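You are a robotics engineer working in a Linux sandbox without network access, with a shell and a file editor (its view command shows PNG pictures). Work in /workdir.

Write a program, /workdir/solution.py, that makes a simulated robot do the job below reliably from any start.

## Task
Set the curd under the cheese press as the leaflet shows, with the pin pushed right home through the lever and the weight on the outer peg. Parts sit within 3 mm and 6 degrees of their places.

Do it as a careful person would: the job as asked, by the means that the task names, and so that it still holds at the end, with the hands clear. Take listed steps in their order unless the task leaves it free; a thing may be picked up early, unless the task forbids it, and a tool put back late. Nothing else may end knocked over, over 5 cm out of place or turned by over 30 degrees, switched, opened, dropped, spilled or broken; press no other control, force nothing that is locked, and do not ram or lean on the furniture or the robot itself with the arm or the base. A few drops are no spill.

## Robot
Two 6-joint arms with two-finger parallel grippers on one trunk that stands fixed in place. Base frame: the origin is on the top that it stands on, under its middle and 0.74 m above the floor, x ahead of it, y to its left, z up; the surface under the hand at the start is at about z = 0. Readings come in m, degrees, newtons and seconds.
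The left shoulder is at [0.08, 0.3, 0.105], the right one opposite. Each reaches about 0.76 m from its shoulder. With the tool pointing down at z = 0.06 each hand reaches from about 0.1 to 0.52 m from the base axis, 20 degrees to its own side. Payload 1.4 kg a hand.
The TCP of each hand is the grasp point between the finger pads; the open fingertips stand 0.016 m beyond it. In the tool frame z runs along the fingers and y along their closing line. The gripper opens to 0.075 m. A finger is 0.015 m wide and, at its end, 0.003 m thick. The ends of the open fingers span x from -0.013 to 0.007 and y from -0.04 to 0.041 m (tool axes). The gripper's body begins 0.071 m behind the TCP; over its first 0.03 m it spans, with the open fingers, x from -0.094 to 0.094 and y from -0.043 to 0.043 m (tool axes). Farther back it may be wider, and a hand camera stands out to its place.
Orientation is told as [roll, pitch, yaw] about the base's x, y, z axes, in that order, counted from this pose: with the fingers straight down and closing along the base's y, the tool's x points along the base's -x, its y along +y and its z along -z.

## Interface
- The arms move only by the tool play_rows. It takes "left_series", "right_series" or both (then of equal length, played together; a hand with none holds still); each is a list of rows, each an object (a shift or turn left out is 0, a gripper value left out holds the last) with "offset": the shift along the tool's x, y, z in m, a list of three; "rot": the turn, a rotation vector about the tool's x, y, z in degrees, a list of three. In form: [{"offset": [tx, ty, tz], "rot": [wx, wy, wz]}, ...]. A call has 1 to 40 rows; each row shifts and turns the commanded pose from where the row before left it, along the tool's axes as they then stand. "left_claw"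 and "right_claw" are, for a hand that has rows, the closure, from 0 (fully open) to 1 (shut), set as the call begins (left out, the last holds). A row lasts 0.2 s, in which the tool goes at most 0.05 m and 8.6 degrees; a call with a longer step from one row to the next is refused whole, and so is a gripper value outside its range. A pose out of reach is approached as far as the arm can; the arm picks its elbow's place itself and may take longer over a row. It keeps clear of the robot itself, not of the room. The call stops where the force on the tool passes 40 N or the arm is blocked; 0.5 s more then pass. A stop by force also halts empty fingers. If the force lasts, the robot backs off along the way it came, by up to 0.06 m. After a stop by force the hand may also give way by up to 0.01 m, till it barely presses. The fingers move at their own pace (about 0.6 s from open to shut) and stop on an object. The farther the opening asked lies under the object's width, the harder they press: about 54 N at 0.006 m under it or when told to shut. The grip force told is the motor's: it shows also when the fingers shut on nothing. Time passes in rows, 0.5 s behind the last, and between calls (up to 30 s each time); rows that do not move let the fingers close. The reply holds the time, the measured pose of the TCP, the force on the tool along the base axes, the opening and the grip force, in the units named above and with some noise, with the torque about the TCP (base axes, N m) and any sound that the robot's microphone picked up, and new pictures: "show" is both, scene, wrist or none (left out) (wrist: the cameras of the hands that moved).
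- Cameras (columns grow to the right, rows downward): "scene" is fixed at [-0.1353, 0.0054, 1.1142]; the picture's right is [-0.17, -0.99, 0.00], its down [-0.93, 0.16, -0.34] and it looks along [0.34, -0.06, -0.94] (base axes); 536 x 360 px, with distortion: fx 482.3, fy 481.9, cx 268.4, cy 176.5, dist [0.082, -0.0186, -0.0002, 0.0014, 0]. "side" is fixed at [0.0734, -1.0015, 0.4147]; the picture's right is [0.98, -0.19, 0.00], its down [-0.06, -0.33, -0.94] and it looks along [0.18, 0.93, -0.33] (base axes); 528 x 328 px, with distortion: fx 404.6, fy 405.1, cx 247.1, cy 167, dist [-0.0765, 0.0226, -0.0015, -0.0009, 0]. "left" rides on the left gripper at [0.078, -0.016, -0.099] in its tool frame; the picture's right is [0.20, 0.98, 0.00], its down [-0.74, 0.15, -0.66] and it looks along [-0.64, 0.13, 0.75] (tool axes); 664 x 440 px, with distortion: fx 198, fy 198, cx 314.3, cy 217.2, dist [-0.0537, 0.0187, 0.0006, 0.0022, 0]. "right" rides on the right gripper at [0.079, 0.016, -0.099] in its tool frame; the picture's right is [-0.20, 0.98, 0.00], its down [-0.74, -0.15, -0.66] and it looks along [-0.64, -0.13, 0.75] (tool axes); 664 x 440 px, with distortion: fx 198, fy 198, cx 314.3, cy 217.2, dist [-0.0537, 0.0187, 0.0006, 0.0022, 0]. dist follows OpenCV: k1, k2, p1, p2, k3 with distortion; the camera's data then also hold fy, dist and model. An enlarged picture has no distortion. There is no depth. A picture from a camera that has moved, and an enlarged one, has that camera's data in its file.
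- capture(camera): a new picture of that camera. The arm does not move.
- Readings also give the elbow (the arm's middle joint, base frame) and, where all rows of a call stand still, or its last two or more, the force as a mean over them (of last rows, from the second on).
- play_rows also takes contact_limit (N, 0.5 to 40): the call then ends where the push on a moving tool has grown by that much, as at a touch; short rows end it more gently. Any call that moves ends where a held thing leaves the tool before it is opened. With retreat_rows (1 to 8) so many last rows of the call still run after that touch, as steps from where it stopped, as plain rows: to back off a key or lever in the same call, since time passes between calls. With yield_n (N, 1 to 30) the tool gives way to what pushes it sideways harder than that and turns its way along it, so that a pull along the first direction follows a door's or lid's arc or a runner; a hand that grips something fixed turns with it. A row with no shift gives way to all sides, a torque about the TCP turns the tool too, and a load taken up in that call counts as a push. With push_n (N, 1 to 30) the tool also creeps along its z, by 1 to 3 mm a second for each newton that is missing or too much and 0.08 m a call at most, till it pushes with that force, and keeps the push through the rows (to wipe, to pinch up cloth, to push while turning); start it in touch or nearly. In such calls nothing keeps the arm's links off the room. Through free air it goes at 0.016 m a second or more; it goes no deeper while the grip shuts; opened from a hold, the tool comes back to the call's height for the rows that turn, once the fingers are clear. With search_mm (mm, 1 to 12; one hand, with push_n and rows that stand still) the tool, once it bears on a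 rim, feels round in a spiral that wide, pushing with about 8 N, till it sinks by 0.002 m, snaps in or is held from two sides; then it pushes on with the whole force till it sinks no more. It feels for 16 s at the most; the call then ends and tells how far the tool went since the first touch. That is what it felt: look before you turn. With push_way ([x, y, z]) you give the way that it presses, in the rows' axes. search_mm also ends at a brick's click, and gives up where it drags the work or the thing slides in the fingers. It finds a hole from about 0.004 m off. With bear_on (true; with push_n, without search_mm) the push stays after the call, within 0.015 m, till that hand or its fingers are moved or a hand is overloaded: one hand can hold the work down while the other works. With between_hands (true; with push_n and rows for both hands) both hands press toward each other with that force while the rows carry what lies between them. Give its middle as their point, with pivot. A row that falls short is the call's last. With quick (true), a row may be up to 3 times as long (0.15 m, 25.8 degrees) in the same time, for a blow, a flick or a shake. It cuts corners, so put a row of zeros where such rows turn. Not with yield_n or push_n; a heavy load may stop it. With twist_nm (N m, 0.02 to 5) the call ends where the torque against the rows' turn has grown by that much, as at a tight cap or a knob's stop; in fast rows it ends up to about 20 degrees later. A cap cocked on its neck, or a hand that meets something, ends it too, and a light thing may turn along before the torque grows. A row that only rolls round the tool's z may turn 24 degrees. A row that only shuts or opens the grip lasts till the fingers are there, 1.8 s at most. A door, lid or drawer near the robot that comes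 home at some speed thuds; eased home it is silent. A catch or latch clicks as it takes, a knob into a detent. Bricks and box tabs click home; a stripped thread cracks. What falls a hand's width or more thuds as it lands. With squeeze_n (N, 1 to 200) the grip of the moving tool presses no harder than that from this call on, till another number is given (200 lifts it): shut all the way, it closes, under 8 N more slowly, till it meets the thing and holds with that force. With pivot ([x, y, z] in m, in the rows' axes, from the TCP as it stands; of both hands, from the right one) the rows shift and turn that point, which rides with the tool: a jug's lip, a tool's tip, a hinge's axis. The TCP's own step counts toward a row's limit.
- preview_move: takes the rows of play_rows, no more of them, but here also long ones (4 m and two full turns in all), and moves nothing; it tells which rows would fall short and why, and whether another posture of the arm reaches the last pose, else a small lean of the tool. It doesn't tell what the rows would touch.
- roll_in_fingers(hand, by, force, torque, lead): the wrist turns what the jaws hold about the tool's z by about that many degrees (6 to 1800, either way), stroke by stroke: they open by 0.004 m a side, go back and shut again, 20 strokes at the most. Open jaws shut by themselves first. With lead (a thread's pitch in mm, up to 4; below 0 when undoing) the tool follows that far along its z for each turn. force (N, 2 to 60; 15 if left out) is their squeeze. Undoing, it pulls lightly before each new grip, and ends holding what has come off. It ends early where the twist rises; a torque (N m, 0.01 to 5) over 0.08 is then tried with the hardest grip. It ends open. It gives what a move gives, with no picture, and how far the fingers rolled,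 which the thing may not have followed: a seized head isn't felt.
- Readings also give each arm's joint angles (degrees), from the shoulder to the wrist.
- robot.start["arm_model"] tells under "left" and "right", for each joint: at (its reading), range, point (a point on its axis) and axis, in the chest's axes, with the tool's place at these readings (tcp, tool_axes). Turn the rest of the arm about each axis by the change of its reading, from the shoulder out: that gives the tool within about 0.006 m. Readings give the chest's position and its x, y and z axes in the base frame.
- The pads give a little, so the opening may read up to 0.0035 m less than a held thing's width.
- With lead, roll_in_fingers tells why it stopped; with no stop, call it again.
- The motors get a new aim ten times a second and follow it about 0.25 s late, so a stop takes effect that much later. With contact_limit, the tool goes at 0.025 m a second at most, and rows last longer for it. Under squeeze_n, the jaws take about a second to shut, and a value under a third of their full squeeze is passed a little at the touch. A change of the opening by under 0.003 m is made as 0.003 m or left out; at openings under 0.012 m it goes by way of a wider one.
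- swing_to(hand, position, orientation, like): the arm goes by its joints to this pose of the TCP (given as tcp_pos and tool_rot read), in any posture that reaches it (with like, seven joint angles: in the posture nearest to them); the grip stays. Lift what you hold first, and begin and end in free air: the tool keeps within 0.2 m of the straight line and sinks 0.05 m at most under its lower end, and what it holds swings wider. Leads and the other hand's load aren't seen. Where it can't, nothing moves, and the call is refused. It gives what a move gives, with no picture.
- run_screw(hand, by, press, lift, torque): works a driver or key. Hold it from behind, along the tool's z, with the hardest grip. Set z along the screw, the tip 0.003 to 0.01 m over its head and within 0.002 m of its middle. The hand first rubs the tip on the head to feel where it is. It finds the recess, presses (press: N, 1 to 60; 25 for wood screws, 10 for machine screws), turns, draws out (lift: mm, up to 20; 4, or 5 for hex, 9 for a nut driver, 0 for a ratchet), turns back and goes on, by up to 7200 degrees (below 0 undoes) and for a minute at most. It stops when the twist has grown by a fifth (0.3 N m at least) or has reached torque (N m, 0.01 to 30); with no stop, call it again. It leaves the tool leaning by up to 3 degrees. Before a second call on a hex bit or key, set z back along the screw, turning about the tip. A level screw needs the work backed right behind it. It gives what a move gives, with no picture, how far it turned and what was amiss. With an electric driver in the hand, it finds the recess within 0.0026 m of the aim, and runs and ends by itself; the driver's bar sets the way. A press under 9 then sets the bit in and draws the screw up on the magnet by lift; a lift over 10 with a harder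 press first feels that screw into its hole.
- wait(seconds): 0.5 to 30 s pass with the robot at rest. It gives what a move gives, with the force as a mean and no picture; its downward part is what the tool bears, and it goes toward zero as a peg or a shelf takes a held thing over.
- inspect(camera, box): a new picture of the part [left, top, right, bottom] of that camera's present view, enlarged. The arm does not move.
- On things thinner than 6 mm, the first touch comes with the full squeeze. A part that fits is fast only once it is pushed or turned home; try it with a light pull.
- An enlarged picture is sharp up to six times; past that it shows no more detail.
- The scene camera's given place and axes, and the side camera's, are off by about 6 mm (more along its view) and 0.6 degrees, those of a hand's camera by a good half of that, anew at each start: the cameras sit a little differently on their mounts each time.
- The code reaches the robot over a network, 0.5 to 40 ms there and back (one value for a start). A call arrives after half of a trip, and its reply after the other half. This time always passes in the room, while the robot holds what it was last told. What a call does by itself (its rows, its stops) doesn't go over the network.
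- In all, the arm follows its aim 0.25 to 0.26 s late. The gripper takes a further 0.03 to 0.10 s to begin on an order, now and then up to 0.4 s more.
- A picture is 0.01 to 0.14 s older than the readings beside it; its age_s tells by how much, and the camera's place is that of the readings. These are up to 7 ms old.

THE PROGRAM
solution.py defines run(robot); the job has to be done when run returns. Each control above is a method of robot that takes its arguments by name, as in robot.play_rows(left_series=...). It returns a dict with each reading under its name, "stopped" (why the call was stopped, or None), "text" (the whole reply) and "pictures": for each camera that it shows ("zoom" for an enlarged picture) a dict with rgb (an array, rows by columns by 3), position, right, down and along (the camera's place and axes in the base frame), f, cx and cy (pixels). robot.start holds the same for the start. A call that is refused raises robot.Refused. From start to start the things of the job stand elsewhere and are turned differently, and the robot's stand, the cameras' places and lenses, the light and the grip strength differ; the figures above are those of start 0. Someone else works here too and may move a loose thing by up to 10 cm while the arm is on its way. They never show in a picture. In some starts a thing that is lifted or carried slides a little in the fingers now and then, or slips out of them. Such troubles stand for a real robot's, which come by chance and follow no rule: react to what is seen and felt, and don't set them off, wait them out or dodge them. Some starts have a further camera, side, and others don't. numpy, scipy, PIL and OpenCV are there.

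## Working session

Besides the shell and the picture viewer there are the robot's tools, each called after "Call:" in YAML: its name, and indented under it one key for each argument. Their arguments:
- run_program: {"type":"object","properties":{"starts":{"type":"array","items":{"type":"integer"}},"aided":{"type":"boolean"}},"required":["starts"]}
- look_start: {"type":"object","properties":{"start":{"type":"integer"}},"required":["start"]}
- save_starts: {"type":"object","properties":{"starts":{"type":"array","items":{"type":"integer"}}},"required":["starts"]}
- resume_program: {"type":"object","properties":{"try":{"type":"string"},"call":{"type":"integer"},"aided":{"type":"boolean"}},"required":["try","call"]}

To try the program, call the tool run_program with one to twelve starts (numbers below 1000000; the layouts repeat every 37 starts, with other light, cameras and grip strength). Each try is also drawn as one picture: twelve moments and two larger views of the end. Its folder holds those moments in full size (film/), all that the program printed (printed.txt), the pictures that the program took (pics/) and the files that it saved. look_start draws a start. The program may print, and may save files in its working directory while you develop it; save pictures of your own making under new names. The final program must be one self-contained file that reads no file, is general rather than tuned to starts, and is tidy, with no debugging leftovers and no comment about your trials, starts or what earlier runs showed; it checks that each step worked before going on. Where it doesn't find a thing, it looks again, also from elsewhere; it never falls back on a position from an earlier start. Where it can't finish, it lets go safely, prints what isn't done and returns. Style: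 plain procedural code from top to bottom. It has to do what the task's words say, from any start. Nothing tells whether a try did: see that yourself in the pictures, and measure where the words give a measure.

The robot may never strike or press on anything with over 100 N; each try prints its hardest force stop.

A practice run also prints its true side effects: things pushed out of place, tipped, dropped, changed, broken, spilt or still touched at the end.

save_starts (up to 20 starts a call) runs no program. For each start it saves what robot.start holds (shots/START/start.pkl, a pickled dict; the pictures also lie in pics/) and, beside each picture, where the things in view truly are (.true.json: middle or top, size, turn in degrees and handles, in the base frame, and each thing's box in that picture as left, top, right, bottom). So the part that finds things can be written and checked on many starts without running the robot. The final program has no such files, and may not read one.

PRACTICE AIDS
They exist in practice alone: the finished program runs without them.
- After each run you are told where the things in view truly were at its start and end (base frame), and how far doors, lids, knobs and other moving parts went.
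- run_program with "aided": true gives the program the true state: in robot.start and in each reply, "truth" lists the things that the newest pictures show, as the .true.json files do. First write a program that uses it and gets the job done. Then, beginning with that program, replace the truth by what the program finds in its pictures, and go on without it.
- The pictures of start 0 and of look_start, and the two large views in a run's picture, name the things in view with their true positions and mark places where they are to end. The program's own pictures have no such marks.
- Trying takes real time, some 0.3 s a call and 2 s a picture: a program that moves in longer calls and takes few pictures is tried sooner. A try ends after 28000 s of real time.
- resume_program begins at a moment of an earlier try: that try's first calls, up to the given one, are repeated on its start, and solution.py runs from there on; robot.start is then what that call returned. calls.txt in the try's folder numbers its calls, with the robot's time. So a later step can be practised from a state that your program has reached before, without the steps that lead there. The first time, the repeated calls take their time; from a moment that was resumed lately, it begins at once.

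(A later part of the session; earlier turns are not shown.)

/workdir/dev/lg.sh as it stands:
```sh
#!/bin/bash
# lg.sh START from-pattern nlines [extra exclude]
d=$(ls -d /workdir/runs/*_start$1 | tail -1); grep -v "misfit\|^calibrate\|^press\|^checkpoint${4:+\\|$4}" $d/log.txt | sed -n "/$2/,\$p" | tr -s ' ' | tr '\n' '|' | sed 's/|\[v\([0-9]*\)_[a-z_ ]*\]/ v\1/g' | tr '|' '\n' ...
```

Call:
run_program:
  starts: [82,85,86,89,90,91]

```text
start 82: the program ran to its end; ended at 1480 s after 519 calls; force stops 0; side effects: none; picture: runs/036_start82/film.png
truly, at the start (base frame, m): whey dish middle [0.425, 0.091, 0.011], turned 168.0 degrees; cheese mould middle [0.361, 0.232, 0.035], turned 133.0 degrees; cheese curd middle [0.252, 0.223, 0.024], turned 126.0 degrees; wooden follower middle [0.314, -0.404, 0.018], turned -28.0 degrees; push rod middle [0.416, -0.127, 0.022], turned -67.0 degrees; press lever middle [0.445, -0.297, 0.035], turned -90.0 degrees; pivot pin middle [0.289, -0.217, 0.01], turned 177.0 degrees; iron weight middle [0.328, -0.315, 0.023], turned -113.0 degrees; lever rest middle [0.445, -0.3, 0.007], turned -90.0 degrees; curd slate middle [0.275, 0.345, 0.004], turned -90.0 degrees; rod rest middle [0.255, -0.315, 0.01], turned -90.0 degrees; pin rest middle [0.247, -0.223, 0.014], turned -99.0 degrees; ripening cheese middle [0.65, -0.365, 0.034], turned -90.0 degrees; ripening cheese middle [0.65, -0.44, 0.034], turned -90.0 degrees; ripening slats middle [0.65, -0.44, 0.007], turned -90.0 degrees; leaflet middle [0.63, 0.08, 0.133], turned -87.0 degrees
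truly, at the end (base frame, m): whey dish middle [0.3, 0.015, 0.031], turned 109.0 degrees; cheese mould middle [0.425, -0.129, 0.043], turned 164.0 degrees; cheese curd middle [0.252, 0.223, 0.024], turned 126.0 degrees; wooden follower middle [0.314, -0.404, 0.018], turned -28.0 degrees; push rod middle [0.427, -0.157, 0.01], turned 4.0 degrees; press lever middle [0.445, -0.298, 0.035], turned -90.0 degrees; pivot pin middle [0.289, -0.217, 0.01], turned 177.0 degrees; iron weight middle [0.328, -0.315, 0.023], turned -113.0 degrees
Trouble: forced drop
Trouble: the mould is not where it was
Trouble: the mould is never where it is expected
Trouble: the mould is not where it was
Trouble: the mould cannot be taken as planned
Trouble: the mould cannot be taken as it lies
Trouble: the mould is never where it is expected
Trouble: the mould is not where it was
Trouble: the mould is not where it was
Trouble: the mould is never where it is expected
Trouble: the mould is never where it is expected
Trouble: the mould is not where it was
Trouble: the mould cannot be taken as planned
Trouble: the mould is not where it was
Not done: mould, curd, follower, rod, lever, pin, weight

start 85: the program ran to its end; ended at 972 s after 456 calls; force stops 0; side effects: none; picture: runs/036_start85/film.png
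truly, at the start (base frame, m): whey dish middle [0.43, 0.085, 0.011], turned 9.0 degrees; cheese mould middle [0.162, 0.027, 0.035], turned 35.0 degrees; cheese curd middle [0.222, 0.285, 0.028], turned -64.0 degrees; wooden follower middle [0.434, -0.155, 0.018], turned -39.0 degrees; push rod middle [0.221, -0.348, 0.022], turned -127.0 degrees; press lever middle [0.476, -0.415, 0.035], turned -87.0 degrees; pivot pin middle [0.283, -0.252, 0.01], turned -93.0 degrees; iron weight middle [0.335, -0.438, 0.023], turned -47.0 degrees; pin rest middle [0.35, -0.325, 0.014], turned -90.0 degrees; lever rest middle [0.476, -0.417, 0.007], turned -87.0 degrees; curd slate middle [0.262, 0.24, 0.004], turned -109.0 degrees; rod rest middle [0.255, -0.415, 0.01], turned -90.0 degrees; ripening cheese middle [0.65, -0.465, 0.034], turned -90.0 degrees; leaflet middle [0.629, -0.034, 0.133], turned -90.0 degrees; ripening cheese middle [0.65, -0.54, 0.034], turned -90.0 degrees; ripening slats middle [0.65, -0.54, 0.007], turned -90.0 degrees
truly, at the end (base frame, m): whey dish middle [0.299, -0.085, 0.031], turned -25.0 degrees; cheese mould middle [0.299, -0.085, 0.059], turned 35.0 degrees; cheese curd middle [0.301, -0.083, 0.048], turned -118.0 degrees; wooden follower middle [0.3, -0.084, 0.09], turned 22.0 degrees; push rod middle [0.266, -0.154, 0.03], turned -95.0 degrees; press lever middle [0.476, -0.415, 0.035], turned -87.0 degrees; pivot pin middle [0.283, -0.252, 0.01], turned -93.0 degrees; iron weight middle [0.335, -0.438, 0.023], turned -47.0 degrees
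Trouble: forced drop
Trouble: the rod is not where it was
Trouble: the rod cannot be taken as planned
Trouble: the rod cannot be taken as planned
Trouble: the rod cannot be taken as planned
Trouble: the rod cannot be taken as it lies
Trouble: the rod cannot be taken as it lies
Trouble: the rod cannot be taken as it lies
Trouble: the rod cannot be taken as it lies
Trouble: the rod cannot be taken as planned
Trouble: the rod is not where it was
Trouble: the rod cannot be taken as it lies
Trouble: the rod cannot be taken as planned
Trouble: the rod cannot be taken as it lies
Not done: rod, lever, pin, weight

start 86: the program ran to its end; ended at 730 s after 514 calls; force stops 0; side effects: none; picture: runs/036_start86/film.png
truly, at the start (base frame, m): whey dish middle [0.171, -0.1, 0.011], turned 153.0 degrees; cheese mould middle [0.322, 0.101, 0.035], turned 67.0 degrees; cheese curd middle [0.146, 0.177, 0.024], turned 56.0 degrees; wooden follower middle [0.151, -0.34, 0.018], turned -93.0 degrees; push rod middle [0.146, -0.223, 0.022], turned -96.0 degrees; press lever middle [0.456, -0.414, 0.035], turned -91.0 degrees; pivot pin middle [0.355, -0.401, 0.01], turned 43.0 degrees; iron weight middle [0.221, -0.516, 0.023], turned 12.0 degrees; pin rest middle [0.364, -0.325, 0.014], turned -112.0 degrees; lever rest middle [0.456, -0.416, 0.007], turned -91.0 degrees; curd slate middle [0.275, 0.245, 0.004], turned -90.0 degrees; rod rest middle [0.255, -0.415, 0.01], turned -90.0 degrees; leaflet middle [0.626, -0.104, 0.133], turned -82.0 degrees; ripening cheese middle [0.65, -0.465, 0.034], turned -90.0 degrees; ripening cheese middle [0.65, -0.54, 0.034], turned -90.0 degrees; ripening slats middle [0.65, -0.54, 0.007], turned -90.0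 degrees
truly, at the end (base frame, m): whey dish middle [0.3, -0.085, 0.031], turned 117.0 degrees; cheese mould middle [0.3, -0.085, 0.059], turned 177.0 degrees; cheese curd middle [0.3, -0.085, 0.048], turned 33.0 degrees; wooden follower middle [0.299, -0.085, 0.09], turned 148.0 degrees; push rod middle [0.3, -0.086, 0.116], turned -6.0 degrees; press lever middle [0.3, -0.103, 0.158], turned -90.0 degrees; pivot pin middle [0.292, 0.005, 0.15], turned 90.0 degrees; iron weight middle [0.301, -0.206, 0.182], turned 69.0 degrees
Trouble: forced drop
Trouble: forced drop
Trouble: forced drop
The curd is under the press.

start 89: the program ran to its end; ended at 765 s after 609 calls; force stops 0; side effects: none; picture: runs/036_start89/film.png
truly, at the start (base frame, m): whey dish middle [0.418, 0.399, 0.011], turned -133.0 degrees; cheese mould middle [0.169, 0.511, 0.035], turned -71.0 degrees; cheese curd middle [0.051, 0.512, 0.024], turned 111.0 degrees; wooden follower middle [0.436, 0.215, 0.018], turned 76.0 degrees; push rod middle [0.182, 0.014, 0.022], turned -48.0 degrees; press lever middle [0.52, 0.013, 0.021], turned -76.0 degrees; pivot pin middle [0.419, 0.017, 0.01], turned -157.0 degrees; iron weight middle [0.352, -0.053, 0.023], turned -111.0 degrees; leaflet middle [0.618, 0.415, 0.133], turned -91.0 degrees; pin rest middle [0.35, 0.075, 0.014], turned -90.0 degrees; ripening cheese middle [0.65, -0.215, 0.034], turned -90.0 degrees; ripening cheese middle [0.65, -0.14, 0.034], turned -90.0 degrees; ripening slats middle [0.65, -0.14, 0.007], turned -90.0 degrees; lever rest middle [0.445, 0.0, 0.007], turned -90.0 degrees; rod rest middle [0.255, -0.015, 0.01], turned -90.0 degrees; ripening cheese middle [0.65, -0.065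, 0.034], turned -90.0 degrees
truly, at the end (base frame, m): whey dish middle [0.3, 0.315, 0.031], turned -152.0 degrees; cheese mould middle [0.301, 0.315, 0.059], turned -123.0 degrees; cheese curd middle [0.302, 0.316, 0.048], turned 65.0 degrees; wooden follower middle [0.3, 0.315, 0.09], turned -23.0 degrees; push rod middle [0.301, 0.315, 0.116], turned 12.0 degrees; press lever middle [0.3, 0.297, 0.158], turned -90.0 degrees; pivot pin middle [0.293, 0.405, 0.15], turned -90.0 degrees; iron weight middle [0.301, 0.193, 0.182], turned -96.0 degrees
Trouble: forced drop
Trouble: forced drop
Trouble: forced drop
The curd is under the press.

start 90: the program ran to its end; ended at 963 s after 770 calls; force stops 0; side effects: cheese pin rest was pushed out of place; picture: runs/036_start90/film.png
truly, at the start (base frame, m): whey dish middle [0.416, 0.334, 0.011], turned -86.0 degrees; cheese mould middle [0.229, 0.257, 0.035], turned -170.0 degrees; cheese curd middle [0.094, 0.066, 0.024], turned 26.0 degrees; wooden follower middle [0.17, -0.055, 0.018], turned -48.0 degrees; push rod middle [0.406, -0.371, 0.022], turned 84.0 degrees; press lever middle [0.497, -0.121, 0.021], turned 102.0 degrees; pivot pin middle [0.381, -0.135, 0.01], turned -102.0 degrees; iron weight middle [0.353, -0.267, 0.023], turned -119.0 degrees; lever rest middle [0.474, -0.23, 0.007], turned -86.0 degrees; rod rest middle [0.255, -0.265, 0.01], turned -90.0 degrees; pin rest middle [0.338, -0.158, 0.014], turned -112.0 degrees; curd slate middle [0.275, 0.395, 0.004], turned -90.0 degrees; ripening cheese middle [0.65, -0.315, 0.034], turned -90.0 degrees; ripening cheese middle [0.65, -0.39, 0.034], turned -90.0 degrees; ripening slats middle [0.65, -0.39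, 0.007], turned -90.0 degrees; leaflet middle [0.652, 0.128, 0.133], turned -89.0 degrees
truly, at the end (base frame, m): whey dish middle [0.3, 0.065, 0.031], turned -134.0 degrees; cheese mould middle [0.301, 0.065, 0.059], turned 53.0 degrees; cheese curd middle [0.301, 0.067, 0.048], turned -48.0 degrees; wooden follower middle [0.3, 0.065, 0.09], turned -175.0 degrees; push rod middle [0.299, 0.065, 0.116], turned 155.0 degrees; press lever middle [0.299, 0.047, 0.158], turned -90.0 degrees; pivot pin middle [0.292, 0.155, 0.15], turned -90.0 degrees; iron weight middle [0.3, -0.056, 0.182], turned -66.0 degrees
Trouble: forced drop
Trouble: the fingers did not close on the follower as they should
Trouble: forced drop
Trouble: the lever cannot be put in as it is held
Trouble: forced drop
Trouble: the lever is no longer in its place
Trouble: the lever is no longer in its place
The curd is under the press.

start 91: the program ran to its end; ended at 915 s after 719 calls; force stops 0; side effects: none; picture: runs/036_start91/film.png
truly, at the start (base frame, m): whey dish middle [0.413, 0.249, 0.011], turned 21.0 degrees; cheese mould middle [0.163, 0.085, 0.035], turned -117.0 degrees; cheese curd middle [0.202, 0.179, 0.024], turned -105.0 degrees; wooden follower middle [0.255, -0.426, 0.018], turned -130.0 degrees; push rod middle [0.184, -0.003, 0.022], turned 88.0 degrees; press lever middle [0.472, -0.105, 0.028], turned 91.0 degrees; pivot pin middle [0.354, -0.154, 0.01], turned -73.0 degrees; iron weight middle [0.221, -0.202, 0.023], turned 83.0 degrees; lever rest middle [0.44, -0.281, 0.007], turned -99.0 degrees; pin rest middle [0.35, -0.225, 0.014], turned -90.0 degrees; curd slate middle [0.275, 0.345, 0.004], turned -90.0 degrees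; rod rest middle [0.255, -0.315, 0.01], turned -90.0 degrees; ripening cheese middle [0.65, -0.365, 0.034], turned -90.0 degrees; ripening cheese middle [0.65, -0.44, 0.034], turned -90.0 degrees; ripening slats middle [0.65, -0.44, 0.007], turned -90.0 degrees; ripening cheese middle [0.65, -0.515, 0.034], turned -90.0 degrees
truly, at the end (base frame, m): whey dish middle [0.299, 0.016, 0.031], turned -179.0 degrees; cheese mould middle [0.299, 0.016, 0.059], turned -115.0 degrees; cheese curd middle [0.3, 0.016, 0.048], turned -159.0 degrees; wooden follower middle [0.299, 0.016, 0.09], turned -26.0 degrees; push rod middle [0.299, 0.016, 0.116], turned -155.0 degrees; press lever middle [0.3, -0.003, 0.158], turned -90.0 degrees; pivot pin middle [0.292, 0.105, 0.15], turned -90.0 degrees; iron weight middle [0.3, -0.106, 0.182], turned 53.0 degrees
Trouble: forced drop
Trouble: forced drop
Trouble: forced drop
Trouble: the pin is never where it is expected
Trouble: the lever cannot be put in as it is held
The curd is under the press.
```

```bash
cd /workdir/dev; grep -H "^DROP " ../runs/036_start*/log.txt | sed 's#../runs/036_##; s#/log.txt##' | tr -s ' ' | tr '\n' ';'; echo; ./lg.sh 85 "DROP rod" 60 "^settle\|^\[v\|^TEXT\|^=====\|^placed\|^seated\|^survey" | cut -c1-100 | head -34; echo; ./lg.sh 91 "DROP pin" 60 "^settle\|^\[v\|^TEXT\|^=====\|^placed\|^seated\|^survey" | cut -c1-100 | head -24
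```

```text
start82:DROP mould 69 [-11. 37. 165.];start85:DROP rod 87 [ 81. 10. 149.];start86:DROP dish 27 [ -2. -27. 71.];start86:DROP mould 2 [ 5. 2. 113.];start86:DROP pin 29 [-80. -50. 194.];start89:DROP mould 94 [-32. 50. 192.];start89:DROP follower 102 [ 54. 83. 131.];start89:DROP pin 12 [-88. -68. 186.];start90:DROP mould 102 [-40. 76. 166.];start90:DROP follower 96 [ 29. -85. 129.];start90:DROP weight 33 [145. 15. 222.];start91:DROP dish 69 [ -3. 50. 114.];start91:DROP curd 19 [ -9. -12. 165.];start91:DROP rod 92 [ 1. -79. 119.];
DROP rod 87 [ 81. 10. 149.]
TROUBLE forced drop 
 leaning rod 0.39 0.48
choose rod [-inf 4.99] 6.49 right None
plan right 4.99 16 [-16. 15. 112. 22. 6. -62.] vetoes 0
look rod 0.12 [ 0.8 0.5 0. 0.7 0.4 -0.1] [ 459.7 -484.3 21.3]
 leaning rod 0.32 0.37
search near rod 0.37
TROUBLE the rod is not where it was 
 leaning rod 0.4 0.35
choose rod [3.02 5.39] 6.89 right None
TROUBLE the rod cannot be taken as planned 
choose rod [3.02 -inf] 5.11 left [276. 151. 0. 0. 0. 0.]
TROUBLE the rod cannot be taken as planned 
choose rod [-0.35 -inf] 1.15 left None
TROUBLE the rod cannot be taken as planned 
choose rod [-inf -inf] -inf left None
 leaning rod 0.26 0.32
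search near rod 0.32
 leaning rod 0.33 0.35
search near rod 0.35
 leaning rod 0.34 0.0
search near rod 0.34
 leaning rod 0.29 0.43
search near rod 0.43
TROUBLE the rod cannot be taken as it lies 
choose rod [-inf -inf] -inf left None
 leaning rod 0.34 0.42
search near rod 0.42
TROUBLE the rod cannot be taken as it lies 
choose rod [-inf -inf] -inf left None
 leaning rod 0.34 0.41
search near rod 0.41
TROUBLE the rod cannot be taken as it lies 
```

View /workdir/runs/036_start90/film.png

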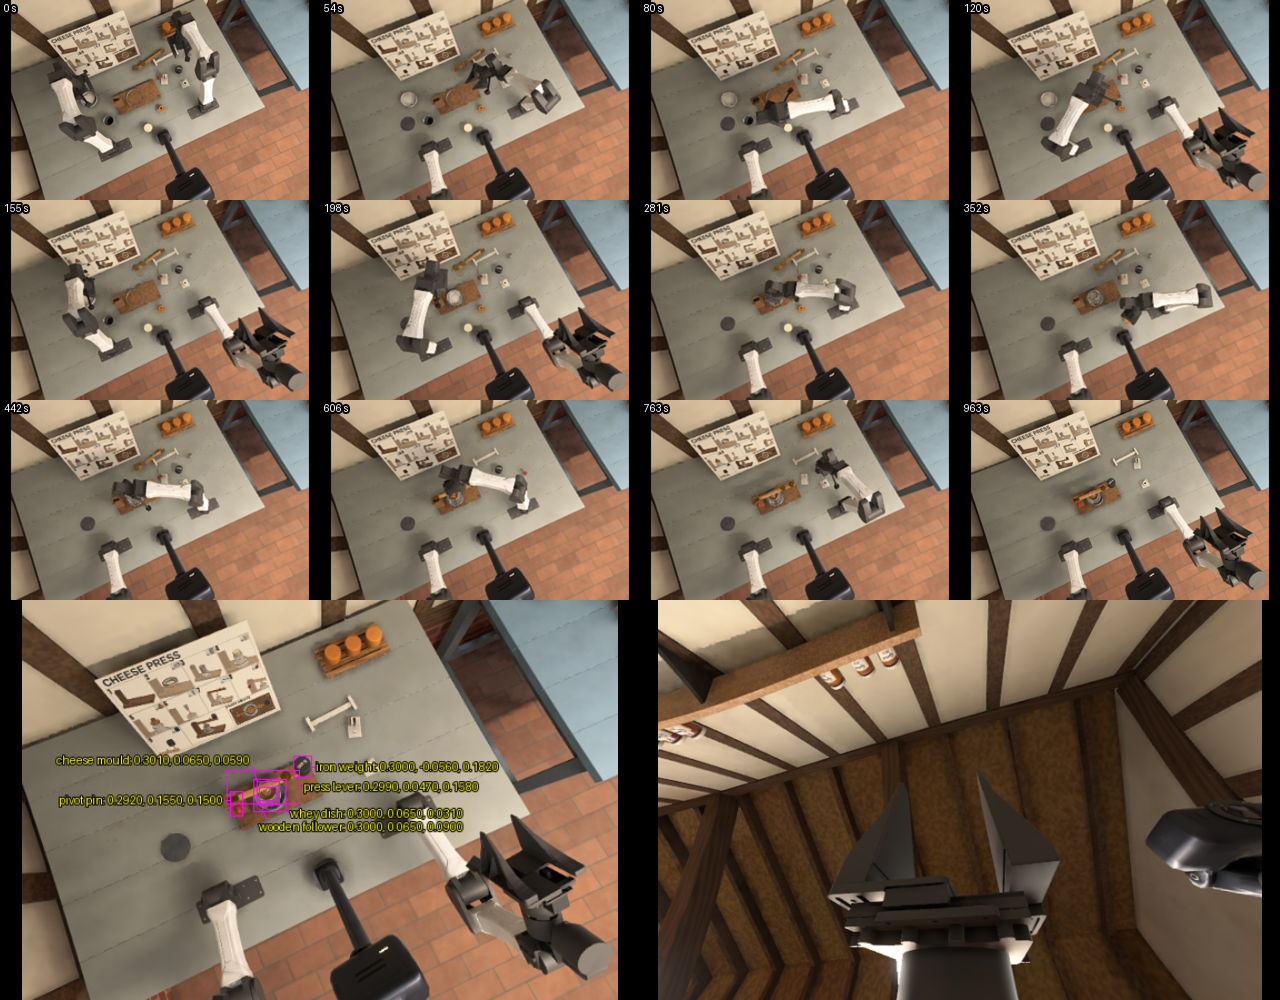

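```bash
cd /workdir; ls; wc -l src/*; cat dev/go.sh; cat dev/build.sh
```

```text
dev
pics
runs
shots
solution.py
src
start0
   151 src/a_core.py
   276 src/b_shapes.py
   172 src/c_vision.py
   142 src/d_arms.py
   208 src/e_motion.py
   233 src/f_search.py
   101 src/g_survey.py
   290 src/h_hand.py
   228 src/i_plan.py
   388 src/j_steps.py
    28 src/y_debug.py
  2217 total
#!/bin/bash
# go.sh [resume pattern]
cd /workdir; dev/build.sh; echo "RESUME='$1'" >> solution.py; python -c "import ast;ast.parse(open('solution.py').read())"; python -m pyflakes solution.py 2>/dev/null
#!/bin/bash
# build.sh [extra dev file ...]
cd /workdir; cat src/[a-y]_*.py "$@" > solution.py
```

```bash
cd /workdir; cat src/a_core.py src/b_shapes.py
```

```text
"""Assemble the lever cheese press: dish, mould, curd, follower, push rod, lever, pin, weight.

Things are found by fitting their shapes to the pictures. The press serves as the
gauge on which the cameras and the arms' joint errors are calibrated. Units are metres and radians.
"""
import cv2
import numpy as np
from scipy.optimize import least_squares
from scipy.sparse.csgraph import dijkstra
from scipy.spatial import ConvexHull
from scipy.spatial.transform import Rotation

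MM = 0.001
DEG = np.pi / 180
X, Y, Z = np.eye(3)
HANDS = ("left", "right")


class Trouble(Exception):
    """A step did not work out."""


# ---------------------------------------------------------------- poses (4 x 4, stackable)

def unit(v):
    return v / np.maximum(np.linalg.norm(v, axis=-1, keepdims=True), 1e-12)


def pose(rot=np.eye(3), pos=(0, 0, 0)):
    rot, pos = np.asarray(rot, float), np.asarray(pos, float)
    out = np.zeros(np.broadcast_shapes(rot.shape[:-2], pos.shape[:-1]) + (4, 4))
    out[..., :3, :3], out[..., :3, 3], out[..., 3, 3] = rot, pos, 1
    return out


def shift(pos):
    return pose(pos=pos)


def turn(axis, angle):
    """Turn about coordinate axis 0, 1 or 2."""
    rot = np.zeros(np.shape(angle) + (3, 3))
    i, j = (axis + 1) % 3, (axis + 2) % 3
    rot[..., axis, axis] = 1
    rot[..., i, i] = rot[..., j, j] = np.cos(angle)
    rot[..., j, i], rot[..., i, j] = np.sin(angle), -np.sin(angle)
    return pose(rot)


def twist(v):
    """Pose from a shift and a rotation vector."""
    v = np.asarray(v, float)
    return pose(Rotation.from_rotvec(v[..., 3:].reshape(-1, 3)).as_matrix().reshape(v.shape[:-1] + (3, 3)), v[..., :3])


def untwist(frame):
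    rot = Rotation.from_matrix(frame[..., :3, :3].reshape(-1, 3, 3)).as_rotvec()
    return np.concatenate([frame[..., :3, 3], rot.reshape(frame.shape[:-2] + (3,))], -1)


def inverse(frame):
    rot = np.swapaxes(frame[..., :3, :3], -1, -2)
    return pose(rot, -(rot @ frame[..., :3, 3:])[..., 0])


def carry(frame, points):
    """Points (n x 3) taken through one pose or a stack of poses."""
    return np.asarray(points) @ np.swapaxes(frame[..., :3, :3], -1, -2) + frame[..., None, :3, 3]


def nudged(frame, v):
    """The pose shifted, and turned about its own origin, along the world's axes."""
    step = twist(v)
    return pose(step[..., :3, :3] @ frame[..., :3, :3], step[..., :3, 3] + frame[..., :3, 3])


def gap_between(frame, goal):
    """The nudge that takes a pose to the goal."""
    return untwist(pose(goal[..., :3, :3] @ np.swapaxes(frame[..., :3, :3], -1, -2), goal[..., :3, 3] - frame[..., :3, 3]))


def grid(*axes):
    return np.stack(np.meshgrid(*axes, indexing="ij"), -1).reshape(-1, len(axes))


def span(half, step):
    return np.arange(-round(half / step), round(half / step) + 1) * step


def batches(count, size):
    return [slice(first, first + size) for first in range(0, count, size)]


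def spread(along, about, rot=np.eye(3)):
    """Covariance of a nudge from deviations along and about the axes of rot."""
    full = np.kron(np.eye(2), rot)
    return full @ np.diag(np.r_[np.broadcast_to(along, 3), np.broadcast_to(about, 3)] ** 2) @ full.T


def spread_at(frame, source, covariance):
    """Covariance of a pose that hangs rigidly on another with this covariance."""
    lever = np.eye(6)
    lever[:3, 3:] = np.cross(frame[:3, 3] - source[:3, 3], np.eye(3))
    return lever @ covariance @ lever.T


# ---------------------------------------------------------------- arm kinematics
# Joints: base yaw, shoulder, elbow, wrist pitch, wrist side (0 in the arm's plane), roll.

SHOULDER = {"left": np.array([0.06, 0.3, 0.105]), "right": np.array([0.06, -0.3, 0.105])}
LINKS = [((0, 0, 0), 2), ((0.02, 0, 0), 1), ((0, 0, 0.264), 1), ((-0.06, 0, 0.245), 1), ((0, 0, 0.074), 0), ((0, 0, 0), 2)]
TCP = np.array([0.044, 0, 0.1664])
LIMITS = {"left": np.radians([[-173, -88, 20, -88, -88, -118], [148, 118, 175, 88, 88, 118]]),
          "right": np.radians([[-148, -88, 20, -88, -88, -118], [173, 118, 175, 88, 88, 118]])}
DOWN = turn(1, np.pi)
MOUNT = {hand: shift((0.0790, -0.0163 * side, -0.0990)) @ turn(2, (90 - 11.71 * side) * DEG) @ turn(0, -41.04 * DEG)
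         for hand, side in zip(HANDS, (1, -1))}


def link_frames(hand, q):
    """Frames of the six links and of the tool."""
    frames, frame = [], shift(SHOULDER[hand])
    for (offset, axis), angle in zip(LINKS, np.moveaxis(q, -1, 0)):
        frame = frame @ shift(offset) @ turn(axis, angle)
        frames.append(frame)
    return frames + [frame @ shift(TCP)]


def solve_joints(hand, tool):
    """Joint angles for tool poses; NaN where a pose is out of reach."""
    upper, fore, kink = 0.264, np.hypot(0.245, 0.06), np.arctan2(0.06, 0.245)
    wrist = tool[..., :3, 3] - tool[..., :3, :3] @ TCP - SHOULDER[hand]
    yaw = np.arctan2(wrist[..., 1], wrist[..., 0])
    rot = turn(2, -yaw) @ tool
    side = -np.arcsin(np.clip(rot[..., 1, 2], -1, 1))
    pitch = np.arctan2(rot[..., 0, 2], rot[..., 2, 2]) % (2 * np.pi)
    rest = turn(0, -side) @ turn(1, -pitch) @ rot
    out = np.hypot(wrist[..., 0], wrist[..., 1]) - 0.02 - 0.074 * np.sin(pitch)
    up = wrist[..., 2] - 0.074 * np.cos(pitch)
    bend = (out ** 2 + up ** 2 - upper ** 2 - fore ** 2) / (2 * upper * fore)
    elbow = np.where(abs(bend) < 1, np.arccos(np.clip(bend, -1, 1)), np.nan)
    shoulder = np.arctan2(out, up) - np.arctan2(fore * np.sin(elbow), upper + fore * bend)
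    return np.stack([yaw, shoulder, elbow + kink, pitch - shoulder - elbow - kink, side,
                     np.arctan2(rest[..., 1, 0], rest[..., 0, 0])], -1)


def read_tool(reply, hand):
    rot = Rotation.from_euler("xyz", reply[hand + "_tool_rot"], degrees=True).as_matrix()
    return pose(rot, reply[hand + "_tcp_pos"]) @ DOWN


# ---------------------------------------------------------------- shapes (given in mm)
# A solid is a block, a tube or a convex hull. An edge sample is a row of
# point, tangent, the two faces' normals, rounding radius, and side (for a cylinder's outline).

def block(low, high, colour=None, at=np.eye(4)):
    low, high = np.array(low) * MM, np.array(high) * MM
    half = abs(high - low) / 2
    planes = np.c_[np.vstack([np.eye(3), -np.eye(3)]), -np.tile(half, 2)]
    return dict(at=at @ shift((low + high) / 2), half=half, planes=planes, size=np.linalg.norm(half), colour=colour)


def tube(outer, inner, bottom, top, colour=None, at=np.eye(4)):
    half = (top - bottom) / 2 * MM
    return dict(at=at @ shift(Z * (top + bottom) / 2 * MM), radii=(outer * MM, inner * MM), half=np.array([outer * MM, outer * MM, half]),
                size=np.hypot(outer * MM, half), colour=colour)


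def hull(points):
    points = np.array(points) * MM
    middle = points.mean(0)
    planes = np.unique(ConvexHull(points - middle).equations.round(7), axis=0)
    return dict(at=shift(middle), planes=planes, size=np.linalg.norm(points - middle, axis=1).max(), colour=None)


def rod_between(start, end, radius):
    axis = unit(end - start)
    across = unit(np.cross(axis, Y + 0.01 * X))
    return tube(radius / MM, 0, 0, np.linalg.norm(end - start) / MM, at=pose(np.c_[across, np.cross(axis, across), axis], start))


def placed(solids, frame):
    return [dict(solid, at=frame @ solid["at"]) for solid in solids]


def ray_depth(solid, origins, rays, inset=0.0):
    """Distance along each ray to the solid, shrunk by the inset; infinite for a miss."""
    rot = solid["at"][:3, :3]
    start, way = (origins - solid["at"][:3, 3]) @ rot, rays @ rot
    if "planes" in solid:
        height = start @ solid["planes"][:, :3].T + solid["planes"][:, 3] + inset
        rate = way @ solid["planes"][:, :3].T + 1e-12
        near = np.where(rate < 0, -height / rate, 0).max(-1).clip(0)
        far = np.where(rate > 0, -height / rate, np.inf).min(-1)
    else:
        outer, inner = solid["radii"]
        ends = [(side * (solid["half"][2] - inset) - start[..., 2]) / (way[..., 2] + 1e-12) for side in (-1, 1)]
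        flat = (way[..., :2] ** 2).sum(-1) + 1e-12
        middle = -(start[..., :2] * way[..., :2]).sum(-1) / flat
        miss = (start[..., :2] ** 2).sum(-1) / flat - middle ** 2
        wall, bore = [np.sqrt((r ** 2 / flat - miss).clip(0)) for r in (outer - inset, inner + inset if inner else 0)]
        near = np.maximum(np.minimum(*ends), middle - wall).clip(0)
        near = np.where(abs(near - middle) < bore, middle + bore, near)
        far = np.minimum(np.maximum(*ends), middle + wall)
    return np.where(near < far, near, np.inf)


def distance_to(solid, points):
    """Signed distance of points from a solid; for a hull, a lower bound of it."""
    local = (points - solid["at"][:3, 3]) @ solid["at"][:3, :3]
    if "half" not in solid:
        return (local @ solid["planes"][:, :3].T + solid["planes"][:, 3]).max(-1)
    if "radii" in solid:
        outer, inner = solid["radii"]
        radius = np.hypot(local[..., 0], local[..., 1])
        beyond = np.stack([np.maximum(radius - outer, inner - radius if inner else -1), abs(local[..., 2]) - solid["half"][2]], -1)
    else:
        beyond = abs(local) - solid["half"]
    return np.linalg.norm(beyond.clip(0), axis=-1) + beyond.max(-1).clip(None, 0)


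def skin_points(solid):
    """Points on the outside of a block or a tube."""
    steps = [np.linspace(-half, half, 2 + int(half / (8 * MM))) for half in solid["half"]]
    if "radii" in solid:
        angle, height = grid(np.arange(0, 360, 22.5) * DEG, steps[2]).T
        points = np.c_[solid["radii"][0] * np.cos(angle), solid["radii"][0] * np.sin(angle), height]
    else:
        points = grid(*steps)
    return carry(solid["at"], points)


def edge(start, end, normal_a, normal_b, count, radius=0, side=0):
    start, end = np.array(start) * MM, np.array(end) * MM
    points = start + (np.arange(count)[:, None] + 0.5) / count * (end - start)
    return np.c_[points, np.tile(np.r_[unit(end - start), normal_a, normal_b, radius * MM, side], (count, 1))]


def moved_edges(edges, frame):
    ways = edges[:, 3:12].reshape(-1, 3, 3) @ frame[:3, :3].T
    return np.c_[carry(frame, edges[:, :3]), ways.reshape(-1, 9), edges[:, 12:]]


def turned_edges(profile, count=48, at=np.eye(4), skip=(), soft=()):
    """Edges of a turned profile of (radius, height) corners, listed up the outside and in over the top.

    A soft corner shows only where it is the outline.
    """
    profile = np.array(profile, float)
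    slope = unit(np.diff(profile, axis=0))
    normals = np.c_[slope[:, 1], np.zeros(len(slope)), -slope[:, 0]]
    spins = turn(2, np.arange(count) * 2 * np.pi / count)[:, :3, :3]
    rows = []
    for i, (radius, height) in enumerate(profile[:-1]):
        if i > 0 and i not in skip:
            parts = [spins @ v for v in ((radius * MM, 0, height * MM), Y, normals[i - 1], normals[i])]
            rows.append(np.hstack(parts + [np.tile([1e-6 * (i in soft), 0], (count, 1))]))
        top = profile[i + 1]
        if top[0] == radius and top[1] > height + 3:
            samples = int(np.clip((top[1] - height) / 2, 3, 14))
            rows += [edge((0, 0, height), (0, 0, top[1]), 0 * X, 0 * X, samples, radius, side) for side in (1, -1)]
    return moved_edges(np.vstack(rows), at)


def block_edges(low, high, counts, radius=0):
    """Edges of a block, with so many samples on those along x, y and z."""
    rows, axes = [], np.eye(3)
    inner = np.array([low, high], float) + [[radius], [-radius]]
    for k, a, b in grid(range(3), range(2), range(2)):
        i, j = (k + 1) % 3, (k + 2) % 3
        corner = inner[a, i] * axes[i] + inner[b, j] * axes[j]
        if counts[k]:
            rows.append(edge(corner + inner[0, k] * axes[k], corner + inner[1, k] * axes[k],
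                             (2 * a - 1) * axes[i], (2 * b - 1) * axes[j], counts[k], radius))
    return np.vstack(rows)


def body(edges, solids):
    skin = np.vstack([skin_points(solid) for solid in solids])
    middle = (skin.min(0) + skin.max(0)) / 2
    return dict(edges=np.vstack(edges), solids=solids, skin=skin, middle=middle, size=np.linalg.norm(skin - middle, axis=1).max())


def squeezed_curd(way, ratio):
    """The curd's shape, narrowed along a direction."""
    shape = BODIES["curd"]
    edges, squash = shape["edges"].copy(), np.eye(3) + (ratio - 1) * np.outer(way, way)
    edges[:, :3] = (edges[:, :3] - shape["middle"]) @ squash + shape["middle"]
    edges[:, 3:6] = unit(edges[:, 3:6] @ squash)
    edges[:, 12] *= 1 + (ratio - 1) * (1 - way[2] ** 2)
    return dict(shape, edges=edges, solids=[tube(24 * ratio, 0, 4, 44, "cream")])


def mouth_edges(radius, face, at):
    """The rims of a countersunk hole along y, on the faces at +-face."""
    return [turned_edges([(radius + 1, face), (radius, face), (radius - 1, face - 1)], 20, at @ turn(0, side * np.pi / 2)) for side in (1, -1)]


def press_body():
    """Origin on the table under the ring's middle; x runs along the lever, away from the post."""
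    edges = [block_edges((-125, -65, 0), (155, 65, 20), (40, 20, 0), 2),
             turned_edges([(56, 19), (56, 20), (56, 24), (50.7, 24), (50.7, 20), (50.7, 19)], 60)[:240],
             block_edges((-119, -19.5, 20), (-75, 19.5, 139), (0, 0, 24), 1.6),
             block_edges((-119, -19.5, 139), (-75, 19.5, 166), (0, 0, 6)),
             edge((-75, -7.5, 139), (-75, 7.5, 139), X, Z, 6),
             edge((-117, -16, 168.3), (-117, 16, 168.3), Z, unit(Z - X), 8)]
    edges += mouth_edges(5.9, 19.5, shift(HINGE))
    solids = [block((-125, -65, 0), (155, 65, 20), "wood"), tube(56, 50.7, 20, 24),
              block((-119, -19.5, 20), (-75, 19.5, 139), "wood"), block((-119, -19.5, 139), (-105.5, 19.5, 167), "wood")]
    for side in (1, -1):
        solids.append(block((-105.5, 7.5 * side, 139), (-75, 19.5 * side, 167), "wood"))
        solids += [tube(8, 0, 20, 26, at=shift((x * MM, 52 * side * MM, 0))) for x in (-112, 142)]
        edges.append(edge((-75, 7.5 * side, 139), (-75, 7.5 * side, 166), X, -side * Y, 8))
        for y, out in ((19.5 * side, side), (7.5 * side, -side)):
            bevel = unit(Z + out * Y)
            edges.append(edge((-102, y - 2 * out, 168.3), (-78, y - 2 * out, 168.3), Z, bevel, 8))
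            edges.append(edge((-102, y, 166.2), (-78, y, 166.2), out * Y, bevel, 8))
    return body(edges, solids)


def lever_body():
    """Origin in the middle of the pivot hole; x runs toward the pegs."""
    edges = [block_edges((-15, -7, -11), (15, 7, 11), (8, 4, 6)), block_edges((15, -7, -11), (230, 7, 11), (40, 0, 0), 1.5),
             block_edges((215, -7, -11), (230, 7, 11), (0, 4, 6), 1.5)] + mouth_edges(5.5, 7, np.eye(4))
    solids = [block((-15, -7, -11), (15, 7, 11), "brass"), block((15, -6.7, -10.7), (229.7, 6.7, 10.7), "wood")]
    for x in PEGS:
        at = shift(x * X)
        edges.append(turned_edges([(0, 11), (15, 11), (15, 14), (4, 14), (4, 27), (2.3, 30), (0, 30)], 24, at, skip=(3, 4)))
        solids += [tube(15, 0, 11, 14, "brass", at), tube(4, 0, 14, 28, None, at)]
    return body(edges, solids)


def leaflet_body():
    """Origin at the middle of its foot. It leans back toward +y, and lines divide its pictures."""
    lean = turn(0, -30 * DEG)
    edges = [block_edges((-210, 0, 0), (210, 1, 305), (40, 0, 30))]
    edges += [edge((-200, 0, z), (200, 0, z), -Y, -Y, 24) for z in (96, 185)]
    edges += [edge((x, 0, 96), (x, 0, 274), -Y, -Y, 12) for x in (-101, 0, 101)]
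    sheet = [block((-209, -0.2, 1), (209, 2, 11), "white", lean), block((-210, 0, 0), (210, 2, 305), "white", lean)]
    return body([moved_edges(np.vstack(edges), lean)], sheet + [block((-205, 10, 0), (205, 190, 3)), block((-205, 110, 0), (205, 190, 180))])


def blocks_body(blocks, colour):
    edges = [block_edges(low, high, np.clip(np.subtract(high, low) // 5, 0, 16).astype(int)) for low, high in blocks]
    return body(edges, [block(low, high, colour) for low, high in blocks])


HINGE = np.array([-90, 0, 150]) * MM
PEGS = (160 * MM, 210 * MM)
BODIES = {
    "press": press_body(),
    "dish": body([turned_edges([(0, 0), (49.8, 0), (49.8, 19.2), (49.8, 21.8), (47.4, 21.8), (47.4, 19.4), (47.4, 3.7), (34.7, 3.7), (34.7, 9.7),
                                (32.5, 9.7), (30.8, 8), (30.8, 3.7), (0, 3.7)], 60, skip=(6, 9), soft=(3, 4))],
                 [tube(47.4, 0, 0, 3.7, "grey"), tube(49.8, 47.4, 0, 21.8), tube(34.7, 30.8, 3.7, 8, "grey"), tube(34.7, 32.5, 8, 9.7, "grey")]),
    "mould": body([turned_edges([(27, 0), (30.1, 0), (30.1, 70), (28.6, 70), (27, 68.5), (27, 0), (30.1, 0)])],
                  [tube(30.1, 27, 0, 68.5, "grey"), tube(30.1, 28.6, 68.5, 70)]),
    "curd": body([turned_edges([(0, 0), (22.9, 0), (25.2, 3.2), (25.2, 44.8), (22.9, 48), (0, 48)], soft=(2, 3))],
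                 [tube(25.2, 0, 3.2, 44.8, "cream"), tube(22.9, 0, 0, 48, "cream")]),
    "follower": body([turned_edges([(0, 0), (24.5, 0), (26, 1.5), (26, 11), (25.2, 12.2), (12, 12.2), (12, 36), (8.1, 36), (6.6, 34.5), (6.6, 20)])],
                     [tube(26, 0, 1.5, 11, "wood"), tube(24.5, 0, 0, 12.2, "wood"), tube(12, 8.1, 12, 36, "wood"), tube(8.5, 6.6, 12, 34.5)]),
    "rod": body([turned_edges([(0, 0), (4.1, 0), (6, 1), (6, 13.8), (9, 13.8), (9, 37.8), (12, 37.8), (12, 43), (11, 44), (0, 44)], 32, skip=(3, 5))],
                [tube(6, 0, 1, 14, "grey"), tube(9, 0, 13.8, 38, "grey"), tube(12, 0, 37.8, 43, "grey"), tube(11, 0, 43, 44, "grey"),
                 tube(4.1, 0, 0, 1)]),
    "lever": lever_body(),
    "pin": body([turned_edges([(0, -20), (8.5, -20), (9.9, -18.7), (9.9, 0), (4, 0), (4, 43.3), (2.3, 47.3), (0, 47.3)], 24, skip=(4, 5), soft=(2,))],
                [tube(9.9, 0, -18.7, 0, "red"), tube(8.5, 0, -20, 0, "red"), tube(4, 0, 0, 43.3), tube(2.3, 0, 43, 47.3)]),
    "weight": body([turned_edges([(0, 0), (21, 0), (22.5, 1.3), (22.5, 43), (20.5, 45), (0, 45)])],
                   [tube(22.5, 0, 1.3, 43, "black"), tube(20.5, 0, 0, 45, "black")]),
    "slate": body([turned_edges([(0, 0), (44, 0), (44, 7), (0, 7)])], [tube(44, 0, 0, 7, "black")]),
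    "lever rest": blocks_body([((-86, -25, 0), (-74, 25, 14)), ((74, -25, 0), (86, 25, 14)), ((-74, -9, 0), (74, 9, 6))], "white"),
    "pin rest": blocks_body([((-22, -35, 0), (22, 35, 5)), ((-11, 5, 5), (-6, 28, 27)), ((6, 5, 5), (11, 28, 27)), ((-5, -20, 5), (5, -12, 13))], "white"),
    "rod rest": body([block_edges((-25, -25, 0), (25, 25, 5), (10, 10, 0)), turned_edges([(0, 5), (14, 5), (14, 20), (6.5, 20), (6.5, 5)], 32)],
                     [block((-25, -25, 0), (25, 25, 5), "white"), tube(14, 6.5, 5, 20, "white")]),
    "cheeses": body([block_edges((-120, -57, 0), (120, 57, 14), (20, 10, 0))]
                    + [turned_edges([(0, 14), (28, 14), (28, 54), (0, 54)], 32, shift(x * MM * X)) for x in (-75, 0, 75)],
                    [tube(28, 0, 14, 54, "orange", shift(x * MM * X)) for x in (0, -75, 75)] + [block((-120, -57, 0), (120, 57, 14))]),
    "leaflet": leaflet_body(),
}

# The mast with the robot's head and the arms' feet, in the base frame.
FEET = blocks_body([((25.5, y - 99.5, 0), (94.5, y + 99.5, 5)) for y in (300, -300)], "black")
MAST = [tube(55, 0, 0, 40), tube(42, 0, 40, 100), rod_between(0.05 * Z, np.array([-0.165, 0, 0.6]), 0.024),
        block((-178, -50, 600), (-86, 55, 665))]
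TRUNK = MAST + FEET["solids"]
COLUMNS = {hand: tube(44, 0, 0, 140, at=shift(SHOULDER[hand] * (1, 1, 0))) for hand in HANDS}
# The robot keeps its hands out of the whole hull round an arm's foot and column.
BASES = [solid for hand in HANDS for solid in placed([hull(np.vstack([grid((-35, 35), (-100, 100), [0]), grid((-35, 35), (-45, 45), [120])]))],
                                                     shift(SHOULDER[hand] * (1, 1, 0)))]
UPPER_ARM = tube(36, 0, -30, 300)

FINGER = [(16, -4, 2), (12, -8, 2.5), (0, -19, 4.5), (-15, -34, 7.5), (-31, -50, 14), (-40, -65, 18), (-51, -94, 23), (-62, -94, 23)]


def finger_section(z):
    """Rear edge and thickness of a finger at a height along the tool, in mm; its front edge is at x = 6.5."""
    table = np.array(FINGER[::-1], float)
    return np.interp(z, table[:, 0], table[:, 1]), np.interp(z, table[:, 0], table[:, 2])


def finger_hulls(side):
    return [hull([(x, side * y, z) for z, rear, thick in rows for x in (rear - 1, 7.5) for y in (-0.7, thick + 1)])
            for rows in ([(17, -4, 2)] + FINGER[1:4], FINGER[3:5], FINGER[4:])]


def finger_balls():
    """Balls (x, y, z, radius) that fill the finger on the +y side when the gripper is shut."""
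    balls = []
    for z in (14.7, 11, 7, 2, -4, -11, -19, -28, -38, -50):
        rear, thick = finger_section(z)
        radius = thick / 2
        count = min(6, 2 + int((6.5 - rear) / max(2 * radius, 6)))
        balls += [(x, radius, z, radius) for x in np.linspace(rear + radius, 6.5 - radius, count)]
    return np.array(balls) * MM


FINGER_HULLS = {side: finger_hulls(side) for side in (1, -1)}
FINGER_BALLS = finger_balls()
PADS = shift(9 * MM * Z)
PALM = [block((-94, -50, -86), (8, 50, -60)), tube(32, 0, -200, -86, at=shift((-0.044, 0, 0)))]
PALM_BALLS = np.array([(x, y, -73, 16) for x in (-82, -56, -30, -4) for y in (-48, -16, 16, 48)]
                      + [(-44, 0, z, 36) for z in (-105, -140, -175)] + [(x, 0, -113, 20) for x in (10, 45)]
                      + [(83, y, -104, 22) for y in (-16, 16)]) * MM
LINK_BALLS = {1: np.array([(0, 0, z, 44) for z in range(64, 280, 50)]) * MM,
              2: np.array([(-60, 0, z, 38) for z in range(10, 260, 47)]) * MM,
              3: np.array([(0, 0, 0, 42), (-45, 0, 10, 38), (-60, 0, 72, 40)]) * MM}
```

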